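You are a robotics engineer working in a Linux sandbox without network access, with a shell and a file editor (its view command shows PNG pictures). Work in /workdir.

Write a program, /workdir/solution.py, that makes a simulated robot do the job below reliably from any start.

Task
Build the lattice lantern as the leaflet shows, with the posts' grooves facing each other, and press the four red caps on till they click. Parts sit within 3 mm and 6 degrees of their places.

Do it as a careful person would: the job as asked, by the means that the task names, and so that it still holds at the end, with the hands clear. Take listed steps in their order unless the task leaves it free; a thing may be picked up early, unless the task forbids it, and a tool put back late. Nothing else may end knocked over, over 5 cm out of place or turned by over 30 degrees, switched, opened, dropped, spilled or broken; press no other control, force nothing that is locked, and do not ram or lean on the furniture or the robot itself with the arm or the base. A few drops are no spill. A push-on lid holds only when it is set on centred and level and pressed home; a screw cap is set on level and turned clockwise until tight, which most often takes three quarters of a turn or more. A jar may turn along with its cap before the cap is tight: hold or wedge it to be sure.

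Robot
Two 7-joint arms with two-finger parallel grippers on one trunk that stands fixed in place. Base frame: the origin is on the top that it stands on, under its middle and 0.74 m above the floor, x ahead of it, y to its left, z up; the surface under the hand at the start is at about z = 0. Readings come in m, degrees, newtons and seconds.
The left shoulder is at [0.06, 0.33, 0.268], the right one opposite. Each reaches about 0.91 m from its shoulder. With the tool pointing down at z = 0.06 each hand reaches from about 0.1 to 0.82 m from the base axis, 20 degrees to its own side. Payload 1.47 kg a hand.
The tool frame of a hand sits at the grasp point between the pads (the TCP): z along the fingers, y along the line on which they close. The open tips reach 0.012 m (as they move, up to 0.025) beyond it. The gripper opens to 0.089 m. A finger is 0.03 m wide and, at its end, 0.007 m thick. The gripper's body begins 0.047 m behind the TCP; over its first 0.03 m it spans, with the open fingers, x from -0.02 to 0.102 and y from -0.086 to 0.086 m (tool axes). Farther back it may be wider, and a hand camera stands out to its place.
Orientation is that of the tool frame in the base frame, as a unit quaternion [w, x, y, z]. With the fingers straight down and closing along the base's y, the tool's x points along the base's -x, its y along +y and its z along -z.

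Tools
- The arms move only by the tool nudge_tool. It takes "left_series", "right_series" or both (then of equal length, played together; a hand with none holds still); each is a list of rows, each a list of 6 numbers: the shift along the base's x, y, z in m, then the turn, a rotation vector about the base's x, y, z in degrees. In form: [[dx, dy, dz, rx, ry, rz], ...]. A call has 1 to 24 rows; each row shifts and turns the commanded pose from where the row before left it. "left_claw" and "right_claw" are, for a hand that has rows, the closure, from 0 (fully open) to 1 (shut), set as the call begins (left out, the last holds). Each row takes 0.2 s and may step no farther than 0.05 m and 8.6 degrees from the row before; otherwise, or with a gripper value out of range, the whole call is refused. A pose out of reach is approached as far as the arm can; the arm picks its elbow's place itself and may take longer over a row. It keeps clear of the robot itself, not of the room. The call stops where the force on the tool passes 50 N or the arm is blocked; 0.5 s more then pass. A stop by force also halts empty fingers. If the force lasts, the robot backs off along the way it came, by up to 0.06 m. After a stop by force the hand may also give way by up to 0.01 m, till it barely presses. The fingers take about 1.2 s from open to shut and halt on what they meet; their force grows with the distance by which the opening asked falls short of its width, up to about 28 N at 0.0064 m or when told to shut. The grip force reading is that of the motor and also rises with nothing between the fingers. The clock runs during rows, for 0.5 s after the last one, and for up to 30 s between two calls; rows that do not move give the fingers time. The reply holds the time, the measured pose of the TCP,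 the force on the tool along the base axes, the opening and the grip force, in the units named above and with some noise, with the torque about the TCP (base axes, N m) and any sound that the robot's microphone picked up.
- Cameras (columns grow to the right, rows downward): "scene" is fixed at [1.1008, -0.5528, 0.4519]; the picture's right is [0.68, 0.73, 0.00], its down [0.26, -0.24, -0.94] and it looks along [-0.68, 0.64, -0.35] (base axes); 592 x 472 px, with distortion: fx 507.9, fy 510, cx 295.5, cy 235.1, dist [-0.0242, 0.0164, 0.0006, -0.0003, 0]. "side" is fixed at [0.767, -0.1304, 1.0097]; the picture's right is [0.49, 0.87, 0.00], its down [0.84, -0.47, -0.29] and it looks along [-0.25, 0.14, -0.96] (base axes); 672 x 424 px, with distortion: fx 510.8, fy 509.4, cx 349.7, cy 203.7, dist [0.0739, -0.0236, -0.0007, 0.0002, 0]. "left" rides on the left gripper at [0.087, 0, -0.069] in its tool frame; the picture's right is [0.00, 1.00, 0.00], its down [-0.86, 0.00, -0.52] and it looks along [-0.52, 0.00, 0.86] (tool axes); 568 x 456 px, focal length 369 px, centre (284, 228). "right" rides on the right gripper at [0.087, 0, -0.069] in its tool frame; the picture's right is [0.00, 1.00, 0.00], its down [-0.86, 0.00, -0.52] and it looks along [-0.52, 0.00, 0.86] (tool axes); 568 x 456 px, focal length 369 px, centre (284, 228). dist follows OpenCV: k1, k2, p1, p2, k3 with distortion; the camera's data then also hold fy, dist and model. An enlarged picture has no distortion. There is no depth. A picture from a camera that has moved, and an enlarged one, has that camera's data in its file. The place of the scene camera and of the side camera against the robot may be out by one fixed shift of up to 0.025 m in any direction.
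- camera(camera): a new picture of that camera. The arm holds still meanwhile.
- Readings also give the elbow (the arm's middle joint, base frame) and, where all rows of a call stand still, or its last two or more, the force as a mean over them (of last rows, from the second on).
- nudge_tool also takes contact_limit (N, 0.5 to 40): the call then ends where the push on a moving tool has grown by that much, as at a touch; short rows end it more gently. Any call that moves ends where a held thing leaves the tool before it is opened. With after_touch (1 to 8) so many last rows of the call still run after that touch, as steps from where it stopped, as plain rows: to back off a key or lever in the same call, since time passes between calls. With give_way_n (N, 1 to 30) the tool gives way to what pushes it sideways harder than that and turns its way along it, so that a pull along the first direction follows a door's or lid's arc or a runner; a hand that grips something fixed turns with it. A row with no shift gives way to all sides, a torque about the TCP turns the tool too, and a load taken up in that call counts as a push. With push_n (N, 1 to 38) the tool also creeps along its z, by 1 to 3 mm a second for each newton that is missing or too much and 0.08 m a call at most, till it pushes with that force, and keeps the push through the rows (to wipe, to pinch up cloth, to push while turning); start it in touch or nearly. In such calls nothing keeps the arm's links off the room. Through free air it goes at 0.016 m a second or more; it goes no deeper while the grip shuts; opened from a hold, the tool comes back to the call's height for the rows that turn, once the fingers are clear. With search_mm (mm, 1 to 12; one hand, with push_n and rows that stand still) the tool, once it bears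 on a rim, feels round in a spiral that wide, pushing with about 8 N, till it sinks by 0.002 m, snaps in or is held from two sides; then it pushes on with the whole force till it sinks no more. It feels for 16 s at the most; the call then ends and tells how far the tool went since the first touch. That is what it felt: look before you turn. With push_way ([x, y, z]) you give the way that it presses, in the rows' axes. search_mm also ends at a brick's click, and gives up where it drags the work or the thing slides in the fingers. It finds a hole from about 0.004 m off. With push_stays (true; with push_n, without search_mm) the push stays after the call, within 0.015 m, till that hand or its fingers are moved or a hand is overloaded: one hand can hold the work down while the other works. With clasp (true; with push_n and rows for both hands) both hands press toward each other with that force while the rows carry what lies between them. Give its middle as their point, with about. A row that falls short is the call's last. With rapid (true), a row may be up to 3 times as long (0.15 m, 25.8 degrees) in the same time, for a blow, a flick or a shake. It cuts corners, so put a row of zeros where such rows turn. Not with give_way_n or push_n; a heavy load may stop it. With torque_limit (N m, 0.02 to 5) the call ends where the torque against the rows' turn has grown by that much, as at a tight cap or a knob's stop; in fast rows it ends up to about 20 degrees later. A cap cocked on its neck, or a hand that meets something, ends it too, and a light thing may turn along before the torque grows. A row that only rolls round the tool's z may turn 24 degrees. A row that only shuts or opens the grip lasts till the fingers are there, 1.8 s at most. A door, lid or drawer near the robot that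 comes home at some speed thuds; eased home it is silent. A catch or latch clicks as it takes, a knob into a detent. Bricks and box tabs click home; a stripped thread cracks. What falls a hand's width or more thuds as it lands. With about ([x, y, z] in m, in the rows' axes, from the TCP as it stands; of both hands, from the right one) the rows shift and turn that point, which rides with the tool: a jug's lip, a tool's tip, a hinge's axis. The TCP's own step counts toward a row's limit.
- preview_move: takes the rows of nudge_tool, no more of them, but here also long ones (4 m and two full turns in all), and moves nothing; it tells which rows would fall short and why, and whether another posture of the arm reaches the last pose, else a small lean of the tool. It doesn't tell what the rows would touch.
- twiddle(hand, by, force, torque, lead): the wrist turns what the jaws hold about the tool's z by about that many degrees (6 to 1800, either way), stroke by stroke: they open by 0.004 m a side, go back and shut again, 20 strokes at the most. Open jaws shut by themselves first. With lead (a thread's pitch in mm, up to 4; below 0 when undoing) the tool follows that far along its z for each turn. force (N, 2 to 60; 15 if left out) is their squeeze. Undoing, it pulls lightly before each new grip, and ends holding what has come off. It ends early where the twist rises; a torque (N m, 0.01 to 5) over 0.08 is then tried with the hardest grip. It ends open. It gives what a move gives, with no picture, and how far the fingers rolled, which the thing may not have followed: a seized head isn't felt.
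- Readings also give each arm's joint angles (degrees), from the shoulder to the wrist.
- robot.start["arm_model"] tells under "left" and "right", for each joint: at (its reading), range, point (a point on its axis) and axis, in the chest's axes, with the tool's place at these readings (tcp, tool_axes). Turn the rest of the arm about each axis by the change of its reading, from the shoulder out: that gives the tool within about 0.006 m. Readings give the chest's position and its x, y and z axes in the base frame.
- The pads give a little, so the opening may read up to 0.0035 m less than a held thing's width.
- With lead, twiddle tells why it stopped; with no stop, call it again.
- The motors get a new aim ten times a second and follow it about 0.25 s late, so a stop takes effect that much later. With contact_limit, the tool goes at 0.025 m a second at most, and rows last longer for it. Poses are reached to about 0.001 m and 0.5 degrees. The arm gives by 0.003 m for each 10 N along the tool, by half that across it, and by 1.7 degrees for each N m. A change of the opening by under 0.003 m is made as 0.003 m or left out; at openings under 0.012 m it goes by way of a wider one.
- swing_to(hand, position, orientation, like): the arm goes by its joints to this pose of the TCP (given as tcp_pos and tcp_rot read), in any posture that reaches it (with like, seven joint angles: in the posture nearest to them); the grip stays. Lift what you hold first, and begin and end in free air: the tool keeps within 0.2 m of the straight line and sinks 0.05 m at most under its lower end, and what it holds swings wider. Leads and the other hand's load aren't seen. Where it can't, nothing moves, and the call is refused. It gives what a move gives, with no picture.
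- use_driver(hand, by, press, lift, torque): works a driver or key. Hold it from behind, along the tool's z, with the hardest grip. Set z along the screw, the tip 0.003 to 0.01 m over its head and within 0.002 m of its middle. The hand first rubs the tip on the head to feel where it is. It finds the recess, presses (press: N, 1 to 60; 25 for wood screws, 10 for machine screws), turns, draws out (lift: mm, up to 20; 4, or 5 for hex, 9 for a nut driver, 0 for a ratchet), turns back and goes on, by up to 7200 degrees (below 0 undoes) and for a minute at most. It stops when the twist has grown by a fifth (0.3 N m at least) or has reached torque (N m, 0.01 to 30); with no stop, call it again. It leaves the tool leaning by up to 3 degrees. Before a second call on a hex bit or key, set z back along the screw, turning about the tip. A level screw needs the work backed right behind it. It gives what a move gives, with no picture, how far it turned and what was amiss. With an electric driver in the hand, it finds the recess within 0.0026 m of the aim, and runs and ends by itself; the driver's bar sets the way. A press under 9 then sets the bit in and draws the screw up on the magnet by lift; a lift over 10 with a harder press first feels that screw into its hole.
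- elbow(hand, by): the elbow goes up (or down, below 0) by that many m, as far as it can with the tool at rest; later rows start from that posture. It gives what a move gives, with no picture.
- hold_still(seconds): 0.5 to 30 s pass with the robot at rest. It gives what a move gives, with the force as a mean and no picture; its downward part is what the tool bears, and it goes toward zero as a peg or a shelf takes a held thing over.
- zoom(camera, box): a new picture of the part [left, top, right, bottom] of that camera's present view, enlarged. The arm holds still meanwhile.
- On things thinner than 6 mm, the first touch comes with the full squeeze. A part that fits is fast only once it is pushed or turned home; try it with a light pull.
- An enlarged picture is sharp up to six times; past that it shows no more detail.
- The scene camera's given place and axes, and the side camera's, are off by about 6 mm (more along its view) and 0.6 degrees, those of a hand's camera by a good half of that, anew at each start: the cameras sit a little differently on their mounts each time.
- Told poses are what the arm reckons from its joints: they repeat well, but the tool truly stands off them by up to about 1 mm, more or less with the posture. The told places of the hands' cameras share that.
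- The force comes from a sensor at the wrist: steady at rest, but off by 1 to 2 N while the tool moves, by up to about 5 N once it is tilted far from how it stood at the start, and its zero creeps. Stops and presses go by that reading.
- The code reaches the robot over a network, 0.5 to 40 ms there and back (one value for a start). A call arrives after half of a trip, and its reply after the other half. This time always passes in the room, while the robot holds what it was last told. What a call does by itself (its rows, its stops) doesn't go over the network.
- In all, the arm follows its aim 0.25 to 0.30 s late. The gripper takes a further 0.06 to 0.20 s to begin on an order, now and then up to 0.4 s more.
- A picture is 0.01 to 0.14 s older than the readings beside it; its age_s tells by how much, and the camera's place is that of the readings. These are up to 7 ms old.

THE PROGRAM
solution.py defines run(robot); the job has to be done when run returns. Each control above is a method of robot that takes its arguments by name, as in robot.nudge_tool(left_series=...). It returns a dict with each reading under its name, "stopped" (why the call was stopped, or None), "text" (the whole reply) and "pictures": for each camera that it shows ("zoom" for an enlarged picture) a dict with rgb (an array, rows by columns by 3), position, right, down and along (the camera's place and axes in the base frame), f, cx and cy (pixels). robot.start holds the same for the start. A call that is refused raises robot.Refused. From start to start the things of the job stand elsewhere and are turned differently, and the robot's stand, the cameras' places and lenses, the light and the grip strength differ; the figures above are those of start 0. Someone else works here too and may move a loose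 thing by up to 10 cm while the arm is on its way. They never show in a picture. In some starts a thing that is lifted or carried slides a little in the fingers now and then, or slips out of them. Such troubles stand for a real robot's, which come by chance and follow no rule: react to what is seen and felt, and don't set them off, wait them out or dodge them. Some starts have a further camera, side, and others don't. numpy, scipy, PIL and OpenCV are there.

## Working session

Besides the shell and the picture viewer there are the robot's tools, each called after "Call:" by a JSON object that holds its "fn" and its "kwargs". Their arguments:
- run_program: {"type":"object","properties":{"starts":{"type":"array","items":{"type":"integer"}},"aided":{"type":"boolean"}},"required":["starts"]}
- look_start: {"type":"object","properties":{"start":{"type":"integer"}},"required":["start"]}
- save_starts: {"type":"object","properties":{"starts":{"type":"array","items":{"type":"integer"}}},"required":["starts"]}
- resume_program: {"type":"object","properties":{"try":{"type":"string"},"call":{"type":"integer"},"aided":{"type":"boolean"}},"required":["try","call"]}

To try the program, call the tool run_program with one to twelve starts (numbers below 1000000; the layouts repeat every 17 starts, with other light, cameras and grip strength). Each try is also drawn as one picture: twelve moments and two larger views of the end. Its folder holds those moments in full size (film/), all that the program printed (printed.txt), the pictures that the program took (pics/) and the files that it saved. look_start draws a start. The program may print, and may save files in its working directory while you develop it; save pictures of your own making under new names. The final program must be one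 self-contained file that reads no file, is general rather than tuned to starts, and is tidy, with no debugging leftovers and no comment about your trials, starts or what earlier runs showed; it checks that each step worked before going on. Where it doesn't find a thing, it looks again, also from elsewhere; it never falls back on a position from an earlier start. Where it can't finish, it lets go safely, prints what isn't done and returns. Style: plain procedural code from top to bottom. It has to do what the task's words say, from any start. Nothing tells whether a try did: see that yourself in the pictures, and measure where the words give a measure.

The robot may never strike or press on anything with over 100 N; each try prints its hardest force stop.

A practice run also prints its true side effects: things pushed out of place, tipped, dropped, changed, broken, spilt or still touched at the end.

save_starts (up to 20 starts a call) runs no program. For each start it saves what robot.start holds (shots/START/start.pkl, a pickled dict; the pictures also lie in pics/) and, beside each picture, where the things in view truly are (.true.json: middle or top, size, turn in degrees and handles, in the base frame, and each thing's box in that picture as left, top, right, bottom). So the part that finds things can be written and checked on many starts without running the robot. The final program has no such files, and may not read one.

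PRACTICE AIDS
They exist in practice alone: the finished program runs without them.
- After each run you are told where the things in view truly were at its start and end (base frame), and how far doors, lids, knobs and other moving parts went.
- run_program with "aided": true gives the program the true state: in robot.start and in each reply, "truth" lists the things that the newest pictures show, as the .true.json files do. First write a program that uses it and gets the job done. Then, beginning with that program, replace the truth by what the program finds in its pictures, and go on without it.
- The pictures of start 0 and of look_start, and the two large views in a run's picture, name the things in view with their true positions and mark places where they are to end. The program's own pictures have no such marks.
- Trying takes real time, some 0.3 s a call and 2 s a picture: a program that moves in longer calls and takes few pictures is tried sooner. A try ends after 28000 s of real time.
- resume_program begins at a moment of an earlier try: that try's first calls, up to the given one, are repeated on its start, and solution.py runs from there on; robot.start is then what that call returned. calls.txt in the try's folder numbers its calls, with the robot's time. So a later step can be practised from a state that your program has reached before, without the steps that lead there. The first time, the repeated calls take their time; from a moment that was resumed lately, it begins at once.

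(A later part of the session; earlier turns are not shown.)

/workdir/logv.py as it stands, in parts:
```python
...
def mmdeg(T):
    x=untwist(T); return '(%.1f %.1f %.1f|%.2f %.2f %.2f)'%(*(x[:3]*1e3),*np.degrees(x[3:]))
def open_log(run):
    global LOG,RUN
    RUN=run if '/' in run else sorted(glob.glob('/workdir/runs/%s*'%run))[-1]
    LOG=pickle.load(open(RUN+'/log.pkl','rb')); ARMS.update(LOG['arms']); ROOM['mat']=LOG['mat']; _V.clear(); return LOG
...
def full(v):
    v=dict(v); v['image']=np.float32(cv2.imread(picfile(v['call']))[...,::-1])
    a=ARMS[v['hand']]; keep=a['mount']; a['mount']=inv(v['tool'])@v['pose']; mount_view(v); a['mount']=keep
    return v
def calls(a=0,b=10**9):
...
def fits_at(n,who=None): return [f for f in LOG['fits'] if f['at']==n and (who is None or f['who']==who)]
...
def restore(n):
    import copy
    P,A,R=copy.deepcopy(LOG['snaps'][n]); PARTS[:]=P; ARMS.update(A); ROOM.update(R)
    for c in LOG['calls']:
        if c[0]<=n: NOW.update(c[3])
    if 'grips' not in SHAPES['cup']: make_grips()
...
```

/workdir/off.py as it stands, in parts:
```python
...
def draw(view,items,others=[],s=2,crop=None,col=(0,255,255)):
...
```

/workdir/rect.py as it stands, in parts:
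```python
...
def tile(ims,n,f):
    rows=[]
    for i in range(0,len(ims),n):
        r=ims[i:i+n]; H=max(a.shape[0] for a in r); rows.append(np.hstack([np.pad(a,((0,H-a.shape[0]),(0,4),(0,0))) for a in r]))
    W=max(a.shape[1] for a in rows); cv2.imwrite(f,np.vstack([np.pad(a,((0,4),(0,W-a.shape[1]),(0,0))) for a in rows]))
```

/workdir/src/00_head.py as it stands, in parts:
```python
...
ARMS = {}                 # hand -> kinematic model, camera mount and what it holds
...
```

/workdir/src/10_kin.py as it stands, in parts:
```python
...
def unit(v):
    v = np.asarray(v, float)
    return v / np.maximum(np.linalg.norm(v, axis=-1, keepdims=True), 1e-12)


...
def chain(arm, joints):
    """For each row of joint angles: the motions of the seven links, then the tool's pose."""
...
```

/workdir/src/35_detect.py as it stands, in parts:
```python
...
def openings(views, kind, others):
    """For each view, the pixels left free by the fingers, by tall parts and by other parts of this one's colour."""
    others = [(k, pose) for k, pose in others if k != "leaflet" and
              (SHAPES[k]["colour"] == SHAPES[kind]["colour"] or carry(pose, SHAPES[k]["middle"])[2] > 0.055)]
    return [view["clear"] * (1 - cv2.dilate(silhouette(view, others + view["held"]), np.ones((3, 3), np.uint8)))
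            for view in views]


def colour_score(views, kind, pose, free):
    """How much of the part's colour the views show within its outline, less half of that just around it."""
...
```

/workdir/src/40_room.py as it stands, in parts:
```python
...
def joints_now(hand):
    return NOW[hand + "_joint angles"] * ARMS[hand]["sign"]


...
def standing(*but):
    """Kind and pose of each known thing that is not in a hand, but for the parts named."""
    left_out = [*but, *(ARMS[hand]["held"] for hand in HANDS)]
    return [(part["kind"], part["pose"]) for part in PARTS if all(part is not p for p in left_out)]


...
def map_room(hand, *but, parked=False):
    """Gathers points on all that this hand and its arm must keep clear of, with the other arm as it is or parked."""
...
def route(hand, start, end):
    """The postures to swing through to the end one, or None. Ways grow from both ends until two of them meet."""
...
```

View /workdir/v/a.png

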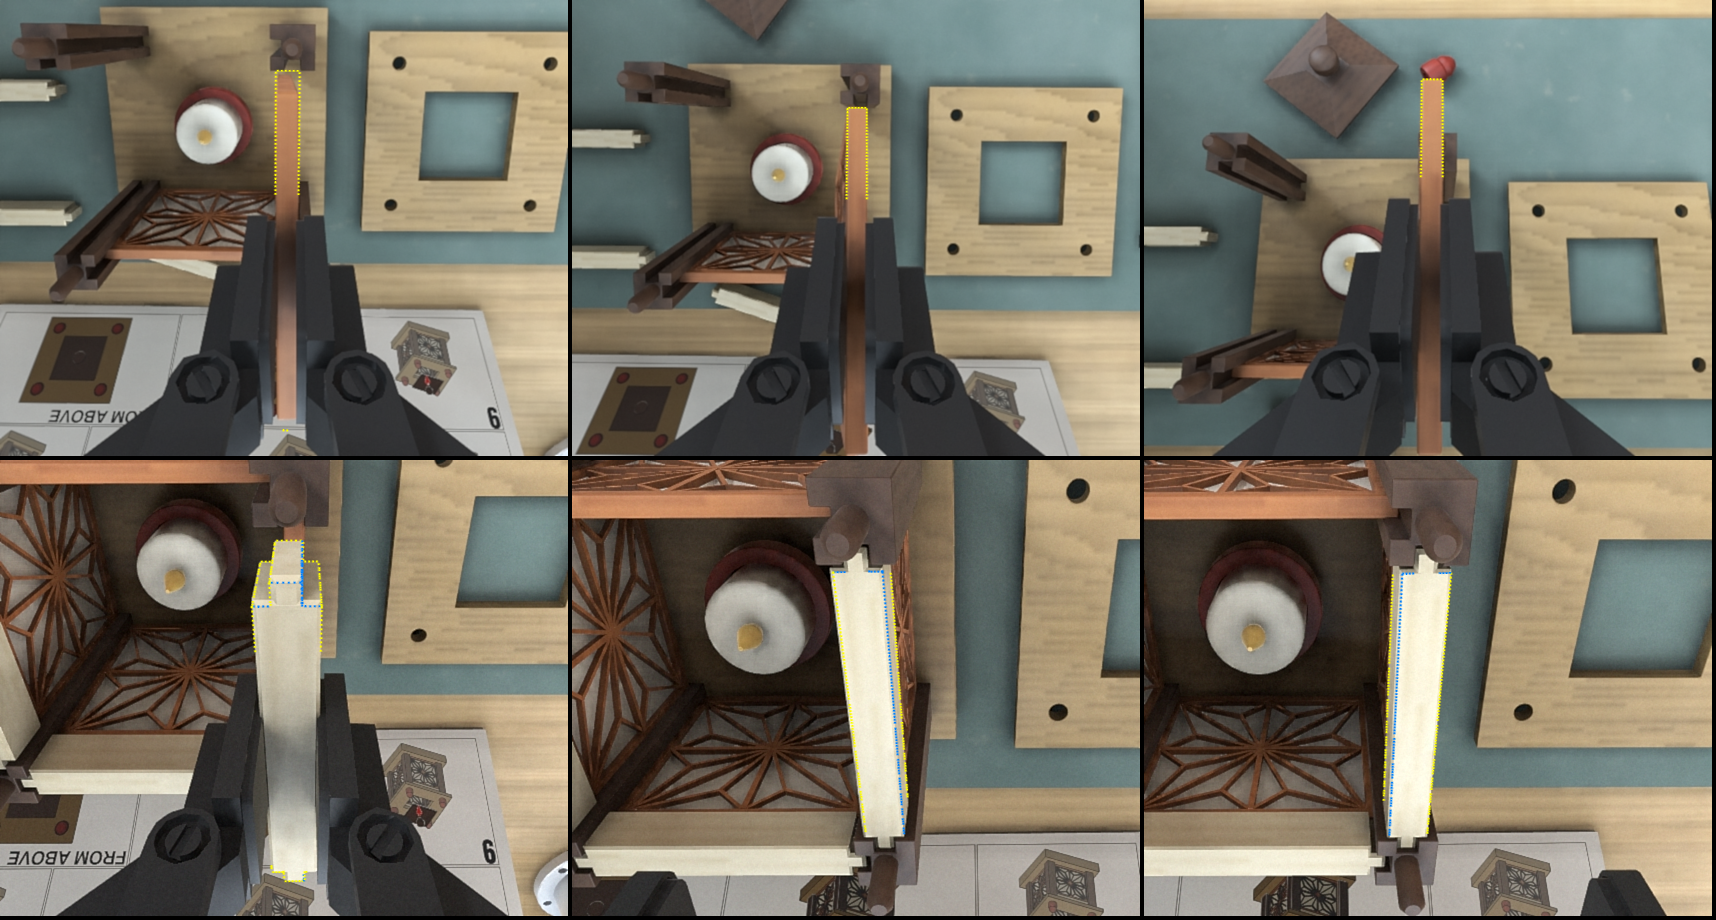

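```bash
cd /workdir && grep -n "stock candle\|stock cap\|stock roof" runs/013_start2/dbg.txt | cut -c1-250 | head -9; echo; sed -n 259,300p runs/013_start2/dbg.txt | grep -v "grooves\|checkp" | cut -c1-220 | grep -i "rail\|lantern" | head -30; echo ==3; grep -n -B5 SETBACK runs/013_start3/dbg.txt | grep -v checkp | cut -c1-200; grep -A12 "DELIVER frame" runs/013_start3/dbg.txt | cut -c1-200
```

```text
21:[66 90s] stock roof 1 of 1 (602.4 -37.1 13.5|0.23 -0.12 33.16)
24:[66 90s] stock candle 1 of 1 (255.1 -172.9 19.8|-87.18 55.95 85.28)
25:[66 90s] stock cap 4 of 4 (595.9 307.8 22.9|-128.73 2.12 124.35) (617.6 179.2 23.4|-90.18 53.69 90.91) (643.5 274.6 8.5|-30.22 78.02 36.35) (569.0 193.4 12.6|-7.56 3.65 -0.02)
51:[139 198s] stock roof 1 of 1 (602.5 -37.1 13.5|0.25 0.05 33.10)
53:[139 198s] stock candle 1 of 1 (254.7 -173.1 17.7|-83.45 55.26 89.86)
54:[139 198s] stock cap 4 of 4 (643.5 275.1 10.4|-31.99 81.74 35.66) (574.7 317.2 20.3|29.41 80.92 -34.04) (613.7 185.2 23.0|-91.70 48.60 93.19) (573.9 200.5 26.8|104.13 60.37 -79.76)
66:[165 242s] stock roof 1 of 1 (602.6 -36.8 13.2|-0.15 -0.24 33.02)
68:[165 242s] stock candle 1 of 1 (616.9 129.9 12.9|-0.51 -0.74 -0.28)
69:[165 242s] stock cap 4 of 4 (569.9 194.8 14.2|-0.81 -1.17 0.05) (573.1 314.3 21.5|18.97 80.16 -24.52) (610.4 191.4 13.9|2.81 1.83 0.12) (643.5 275.0 9.3|-31.51 78.83 36.58)

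[759 989s] FETCH rail right seat 2 cost 1.0204 hold (0.0 -0.0 30.9|180.00 -0.00 -0.00) open 0.0368
[767 999s]    scores rail [(1.68, 0), (1.77, 0), (1.05, 0.05)]
[767 999s] measured rail (302.8 198.5 8.8|-2.25 2.87 105.46) -> (303.6 200.1 12.8|1.64 -0.26 104.57)  vs truth [-0.2, -0.1, 0.8] yaw 0.6
[777 1012s] DELIVER rail seat 2 rise 0.0 q [  48.   14.    0.   99.    0.   66. -132.]
[786 1020s] lantern ('(-0.6 0.6 0.8|-0.00 0.00 0.31)', 0.83) ('(-0.6 0.5 0.8|-0.00 0.00 0.38)', 0.82)
[786 1020s] seat rail sights [10.7 10.7  9.5  9.9  8.5  8.8] moved [ 0.4  0.3 -0.4] -0.4724 base  vs truth [-0.5, 0.1, 2.1] yaw 0.3
[789 1023s] hold rail ('(-0.1 0.2 -0.8|-0.02 0.65 -0.09)', 0.91) ('(-0.1 0.2 -0.8|-0.03 0.67 -0.10)', 0.91)  vs truth [-1.4, -0.3, 0.7] yaw -0.3 vs truth [-1.3, -0.2, 1.5] yaw -0.2
[808 1044s] seated rail [ 1.1  0.3 -2.1] 0.9927 [0.81, 0.81]  vs truth [-0.7, 0.0, 0.2] yaw -0.1
[814 1058s] pressed rail right by 0.3412 [-0.3 -0.6  1.4] 0
[822 1066s] seated rail [ 1.6  0.3 -1.8] 1.8591 [0.97, 0.96]  vs truth [-0.2, 0.0, 0.5] yaw -0.3
[828 1077s] pressed rail right by 0.5272 [-1.1 -1.5  1.7] 0
[836 1085s] seated rail [ 1.7  0.  -1.9] 2.0602 [0.96, 0.96]  vs truth [-0.1, -0.2, 0.4] yaw -0.4
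[842 1096s] pressed rail right by 0.4256 [-0.2 -1.3  1.4] 0
[843 1098s] SETBACK the rail does not sit right
[843 1098s] FETCH rail right seat 2 cost 0.28 hold (0.0 -0.0 27.9|180.00 -0.00 -0.00) open 0.0368
[851 1112s]    scores rail [(1.83, 0)]
[851 1112s] measured rail (425.9 74.2 135.4|-0.07 -3.34 179.61) -> 
[851 1112s] SETBACK the rail is not where it was
[877 1140s] lantern ('(0.8 -0.5 -0.9|-0.00 -0.00 -0.27)', 0.91) ('(0.8 -0.5 -0.9|-0.00 0.00 -0.27)', 0.91)
[877 1140s] stock rail 2 of 2 (453.6 177.1 12.8|0.38 0.27 122.12) (403.0 -499.0 5.7|68.24 71.07 66.84)
[877 1140s] FETCH rail right seat 2 cost 0.737 hold (0.0 -0.0 27.9|180.00 -0.00 -0.00) open 0.0368
[884 1158s]    scores rail [(1.74, 0), (1.73, 0), (1.12, 0.05)]
[884 1158s] measured rail (453.6 177.1 12.8|0.38 0.27 122.12) -> (453.0 177.6 11.9|-0.78 -1.02 122.19)  vs truth [-0.2, 0.5, -0.1] yaw 0.2
[894 1170s] DELIVER rail seat 2 rise 0.0 q [  48.   14.    0.  100.    0.   66. -132.]
[903 1178s] lantern ('(-0.6 0.4 0.8|-0.00 0.00 0.26)', 0.76) ('(-0.6 0.4 0.8|-0.00 0.00 0.27)', 0.76)
==3
215-[672 828s] seated rail [-0.4  0.7 -1.3] 1.2366 [0.8, 0.79]  vs truth [-1.6, -0.7, -1.0] yaw 0.3
217-[672 828s] FETCH rail right seat 1 cost 2.9419 hold (-3.1 0.0 30.5|-178.46 0.00 -23.49) open 0.0368
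218-[680 839s]    scores rail [(1.63, 0), (1.71, 0), (1.13, 0.05)]
219-[680 839s] measured rail (257.1 315.2 -0.5|6.01 20.49 131.53) -> (263.8 318.0 2.6|0.07 0.19 132.54)  vs truth [-0.1, 0.0, 2.6] yaw 0.5
220:[680 839s] SETBACK the rail lies otherwise than it seemed
--
238-[739 905s] push 5 short 2.6238 force [-0.1  0.   3.3]
239-[741 907s] push 15 short 2.4768 force [-0.2 -0.6  6.1]
240-[751 917s] seated rail [0.7 1.1 0. ] 1.1621 [0.82, 0.83]  vs truth [0.4, 0.1, 1.4] yaw 0.2
242-[751 917s] FETCH rail right seat 3 cost 3.3738 hold (3.1 -0.0 30.5|178.46 -0.00 -23.49) open 0.0268
243:[751 917s] SETBACK no clear way was found
--
263-[815 989s] FETCH frame left seat 0 cost 0.3261 hold (0.0 -55.0 25.6|-0.00 -180.00 -0.00) open 0.066
264-[823 998s]    scores frame [(1.67, 0), (1.67, 0), (0.86, 0), (0.43, 0), (0.69, 0)]
265-[823 998s] measured frame (409.6 -163.1 12.0|0.09 -0.42 90.16) -> (409.8 -162.7 11.7|0.01 -0.03 0.14)  vs truth [-0.2, 0.3, -0.3] yaw 0.1
266-[828 1002s] last look 0.2498 0.9823
267:[831 1008s] SETBACK the fingers met something beside the frame
269-[831 1008s] FETCH frame right seat 0 cost 0.43 hold (0.0 55.0 25.6|-0.00 -180.00 0.00) open 0.066
270-[839 1018s]    scores frame [(1.01, 0), (1.88, 0), (0.63, 0), (0.84, 0), (0.8, 0)]
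271-[839 1018s] measured frame (409.8 -162.7 11.7|-0.02 -0.03 90.14) -> (437.1 -148.8 12.4|0.01 0.08 0.13)  vs truth [0.1, 0.2, 0.4] yaw 0.1
272:[839 1018s] SETBACK the frame lies otherwise than it seemed
--
290-[887 1068s] seated frame [ 0.3  0.5 -1.1] 0.1358 [0.96, 0.96]  vs truth [-0.2, 0.2, 0.4] yaw 0.3
292-[887 1068s] FETCH cap right seat 0 cost 1.5667 hold (10.0 -0.0 25.0|155.88 -90.00 -0.00) open 0.0444
293-[895 1104s]    scores cap [(1.47, 0), (1.94, 0), (1.26, 0.1)]
294-[895 1104s] measured cap (589.8 102.7 14.1|5.60 2.24 0.11) -> (586.8 108.8 25.8|49.73 84.55 -48.77) 
295:[895 1104s] SETBACK the cap lies otherwise than it seemed
--
300-[907 1143s] last look 1.3039 0.9444
301-[910 1148s] gripped 0.0198 off [-0.1  0.2 -0.1 -0.1  0.1  0.3] [-0.3, 0.1, 0.5]
303-[912 1151s] DELIVER cap seat 1 rise 0.002 q [   7.   47.    0.   79.   65.  120. -133.]
304-[914 1154s] REFUSED swing_to a move was refused: it found no way there; nothing moved
305:[914 1154s] SETBACK a move was refused: it found no way there; nothing moved
307-[915 1155s] DELIVER cap seat 1 rise 0.002 q [   5.   35.    0.   99.   71.  108. -137.]
308-[917 1157s] REFUSED swing_to a move was refused: it found no way there; nothing moved
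309:[917 1157s] SETBACK a move was refused: it found no way there; nothing moved
[856 1037s] DELIVER frame seat 0 rise 0.0 q [48. 14.  0. 97.  0. 69. 47.]
[865 1045s] lantern ('(0.9 -0.2 0.5|0.00 -0.00 -0.05)', 0.81) ('(0.9 -0.2 0.5|0.00 -0.00 -0.07)', 0.82)
[865 1045s]   host post (0.0 0.0 0.0|0.00 0.00 0.00) 0.0 total (0.5 0.7 -0.2|0.03 0.06 0.21)  vs truth [0.5, 0.2, 1.4] yaw 0.6
[865 1045s]   host post (0.1 0.2 -0.0|-0.03 -0.09 -0.26) 0.9216 total (0.3 0.5 0.2|0.11 -0.01 -0.11)  vs truth [1.2, 0.1, 1.6] yaw 0.3
[865 1045s]   host post (-0.3 -0.0 -0.0|0.01 0.05 0.41) 0.8611 total (0.3 0.6 -0.1|-0.19 0.04 -0.61)  vs truth [0.3, 0.6, 1.5] yaw -0.2
[865 1045s]   host post (-0.4 0.2 0.0|0.04 0.04 -0.39) 0.881 total (0.0 0.3 -0.2|-0.17 0.02 -0.05)  vs truth [0.9, 0.3, 1.2] yaw 0.4
[865 1045s] seat frame sights [10.2 10.2 10.   8.4  9.4  8.6  9. ] moved [ 0.3  0.5 -0.1] -0.0968 base  vs truth [0.4, -0.0, 1.5] yaw 0.4
[868 1047s] hold frame ('(-0.2 0.2 0.0|0.38 0.27 -0.02)', 0.93) ('(-0.2 0.2 0.0|0.40 0.28 -0.02)', 0.93)  vs truth [-0.2, 0.2, 0.7] yaw 0.4 vs truth [-0.4, 0.1, 0.3] yaw 0.4
[874 1055s] feel (0, 0) off [ 0.6  0.4 -0.2  0.2 -0.  -0. ] sunk 5.8824 force [-0.1  0.1 -0.2] [ 8. -3.  0.]
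[877 1059s] push 5 short 0.6608 force [-0.2  0.2  2.8]
[887 1068s] seated frame [ 0.3  0.5 -1.1] 0.1358 [0.96, 0.96]  vs truth [-0.2, 0.2, 0.4] yaw 0.3
[887 1068s] -- checkpoint
[887 1068s] FETCH cap right seat 0 cost 1.5667 hold (10.0 -0.0 25.0|155.88 -90.00 -0.00) open 0.0444
```

```bash
cd /workdir && cat > /tmp/t32.py <<'E'
exec(open('/workdir/logv.py').read())
open_log('013_start3'); calls(910,917)
restore(915); h='right'; map_room(h); q=joints_now(h); e=np.array([5,35,0,99,71,108,-137.]); r=route(h,q,e); print(q,r)
for a,b in zip([q]+r,r):
    P=chain(ARMS[h],np.linspace(a,b,11))[:,7,:3,3]; u=unit(P[-1]-P[0]); print((P*1e3).round().tolist(), norm(np.cross(P-P[0],u),axis=1).max())
print(ARMS[h]['range'])
open_log('013_start2'); restore(66); V=[full(v) for v in LOG['survey']]
F=[f for f in fits_at(66) if f['items'][0][0]=='candle']
free=openings(V,'candle',F[0]['others'])
for f in F: p=f['result'][0]@f['items'][0][1]; print(mmdeg(p),f['result'][1],colour_score(V,'candle',p,free))
tile([draw(v,standing(),[],s=1) for v in V],4,'v/a.png')
E
python /tmp/t32.py; tail -n 6 runs/013_start3/calls.txt | cut -c1-300
```

```text
910 nudge r 1 rows sum [0.0, 0.0, 0.0, 0.0, 0.0, 0.0] right_claw=1.0 -> [594.2, 91.0, 40.8] F[-0.3, 0.1, 0.5] M[-0.03, -0.03, 0.0] w19.8 
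911 nudge r 6 rows sum [0.0, 0.0, 71.1, 0.0, 0.0, 0.0] -> [594.7, 91.5, 112.7] F[-0.5, 0.1, 0.1] M[-0.04, -0.06, -0.02] w19.8 
912 nudge r 2 rows sum [0.0, 0.0, 0.0, 0.0, 0.0, 0.0] -> [594.6, 91.5, 112.6] F[-0.2, 0.1, 0.1] M[-0.04, -0.01, -0.01] w19.8 
913 swing r like [39, 42, -3, 57, 6, 77, 99] -> [593.7, 92.4, 231.8] F[-0.2, 0.1, 0.3] M[-0.04, 0.0, 0.0] w19.8 q[39, 42, -3, 57, 6, 77, 99] 
915 nudge r 2 rows sum [0.0, 0.0, 0.0, 0.0, 0.0, 0.0] -> [593.8, 92.4, 233.0] F[-0.4, 0.1, 0.4] M[-0.03, -0.04, -0.01] w19.8 
916 swing r like [38, 47, -3, 38, 6, 90, 100] -> [593.7, 92.8, 294.2] F[-0.3, 0.1, 0.4] M[-0.03, -0.03, -0.01] w19.8 q[38, 48, -3, 37, 6, 91, 100] 
910 1148.1 s nudge_tool
911 1149.8 s nudge_tool
912 1150.8 s nudge_tool
913 1153.6 s swing_to
914 1155.3 s nudge_tool
915 1157.2 s swing_toTraceback (most recent call last):
  File "/tmp/t32.py", line 3, in <module>
    restore(915); h='right'; map_room(h); q=joints_now(h); e=np.array([5,35,0,99,71,108,-137.]); r=route(h,q,e); print(q,r)
    ~~~~~~~^^^^^
  File "<string>", line 34, in restore
KeyError: 915
```

View /workdir/v/a.png

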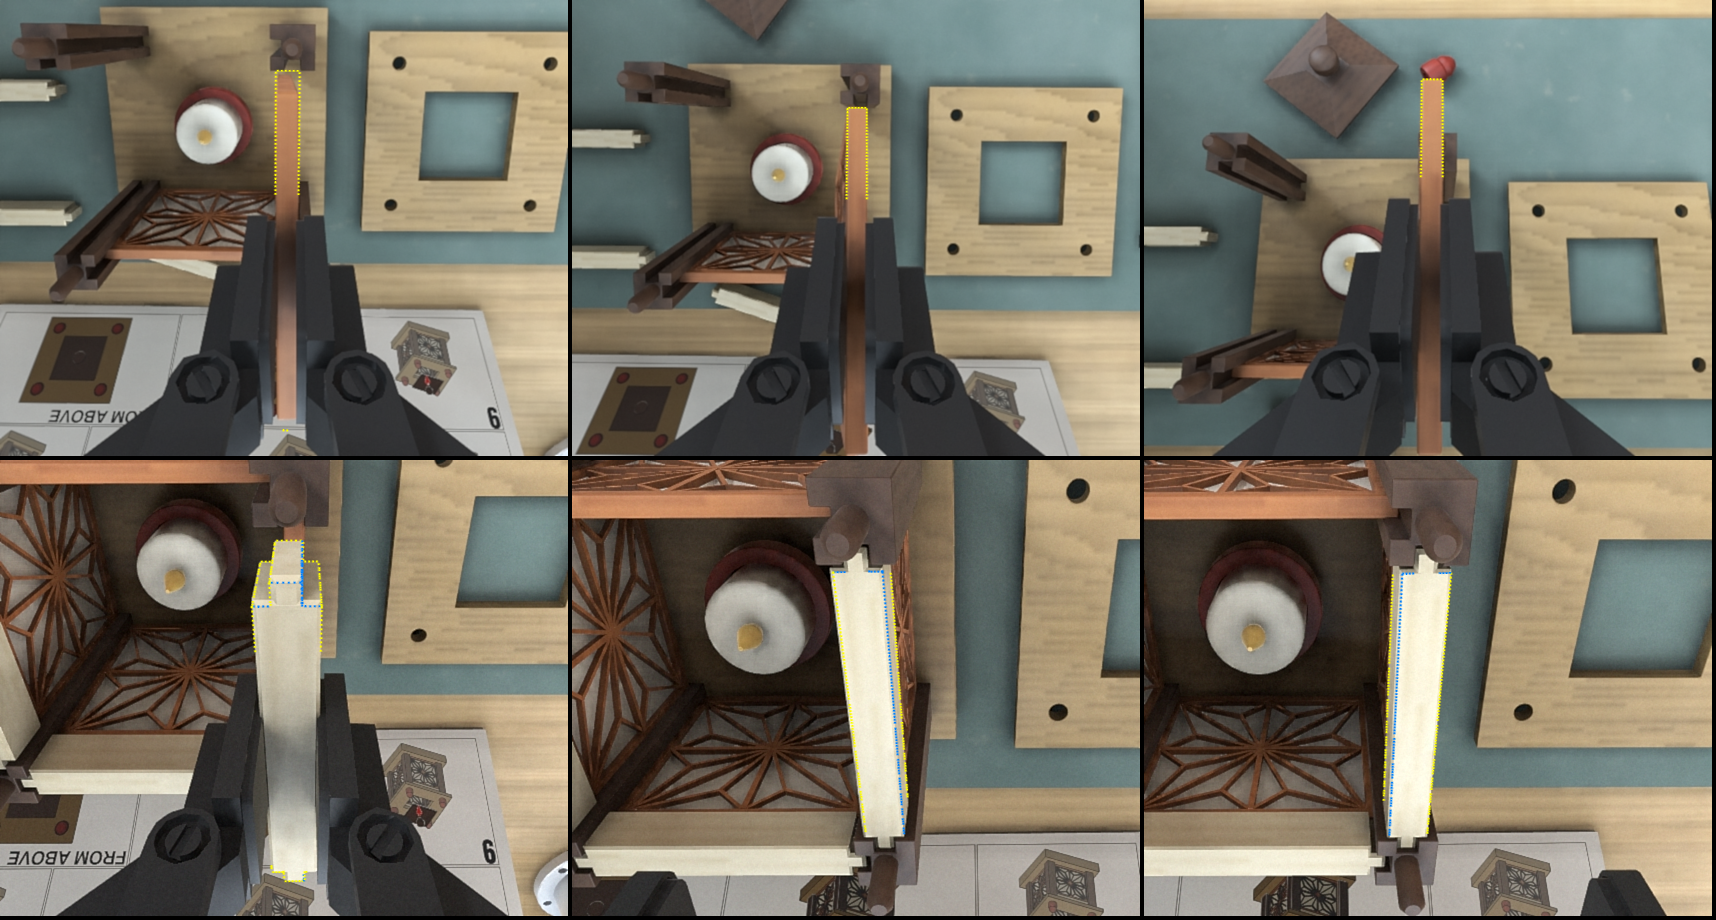

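```bash
cd /workdir && sed -i 's/restore(915)/restore(914)/; s/calls(910,917)/pass/; s/tile(\[draw(v,standing(),\[\],s=1) for v in V\],4/tile([cv2.resize(draw(v,standing(),[],s=1),None,fx=.75,fy=.75,interpolation=cv2.INTER_AREA) for v in V],4/' /tmp/t32.py && python /tmp/t32.py
```

```text
[38.9 42.2 -3.1 56.9  5.7 76.6 99.2] [array([ 38.29,  47.15,  -3.1 ,  38.49,   5.77,  90.02, 100.12]), array([   4.71,   29.04,    0.  ,   98.79,   72.82,  110.12, -130.86]), array([   5.,   35.,    0.,   99.,   71.,  108., -137.])]
[[594.0, 93.0, 233.0], [595.0, 93.0, 239.0], [595.0, 94.0, 245.0], [596.0, 94.0, 251.0], [596.0, 94.0, 257.0], [596.0, 94.0, 263.0], [596.0, 94.0, 269.0], [596.0, 94.0, 275.0], [595.0, 94.0, 281.0], [595.0, 93.0, 287.0], [594.0, 93.0, 293.0]] 0.0026157434586502205
[[594.0, 93.0, 293.0], [580.0, 72.0, 270.0], [564.0, 53.0, 254.0], [547.0, 37.0, 244.0], [531.0, 23.0, 239.0], [516.0, 11.0, 240.0], [503.0, 0.0, 246.0], [493.0, -10.0, 255.0], [487.0, -21.0, 268.0], [485.0, -33.0, 283.0], [487.0, -48.0, 298.0]] 0.05729306314303267
[[487.0, -48.0, 298.0], [487.0, -48.0, 292.0], [487.0, -47.0, 286.0], [488.0, -47.0, 280.0], [488.0, -47.0, 274.0], [488.0, -47.0, 268.0], [488.0, -47.0, 262.0], [488.0, -47.0, 256.0], [487.0, -47.0, 250.0], [487.0, -48.0, 244.0], [487.0, -48.0, 238.0]] 0.0009500548849997735
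[[-175.  175.]
 [-116.  118.]
 [-175.  175.]
 [  -3.  181.]
 [-175.  175.]
 [ -95.  178.]
 [-175.  175.]]
(246.1 -157.2 1.3|5.02 2.65 -0.20) 0.46808510638297873 0.7228185533674165
(166.0 -157.8 0.1|-4.76 0.52 -0.08) 0.22727272727272727 0.5378553541749054
(243.5 107.2 1.0|-0.65 1.59 -0.00) 0.42857142857142855 0.5613555396534438
(245.8 -83.1 0.5|6.72 3.28 -0.05) 0.15 0.5032443204194526
(255.1 -172.9 19.8|-87.18 55.95 85.28) 0.7192982456140351 0.6993924835956249
(149.1 -162.5 20.3|-5.85 92.51 4.77) 0.375 0.5226009631845376
(244.0 127.2 15.8|75.62 63.21 -78.48) 0.5 0.5018368515867646
(149.9 99.7 19.0|-19.42 88.47 19.42) 0.0 0.4476442938571055
```

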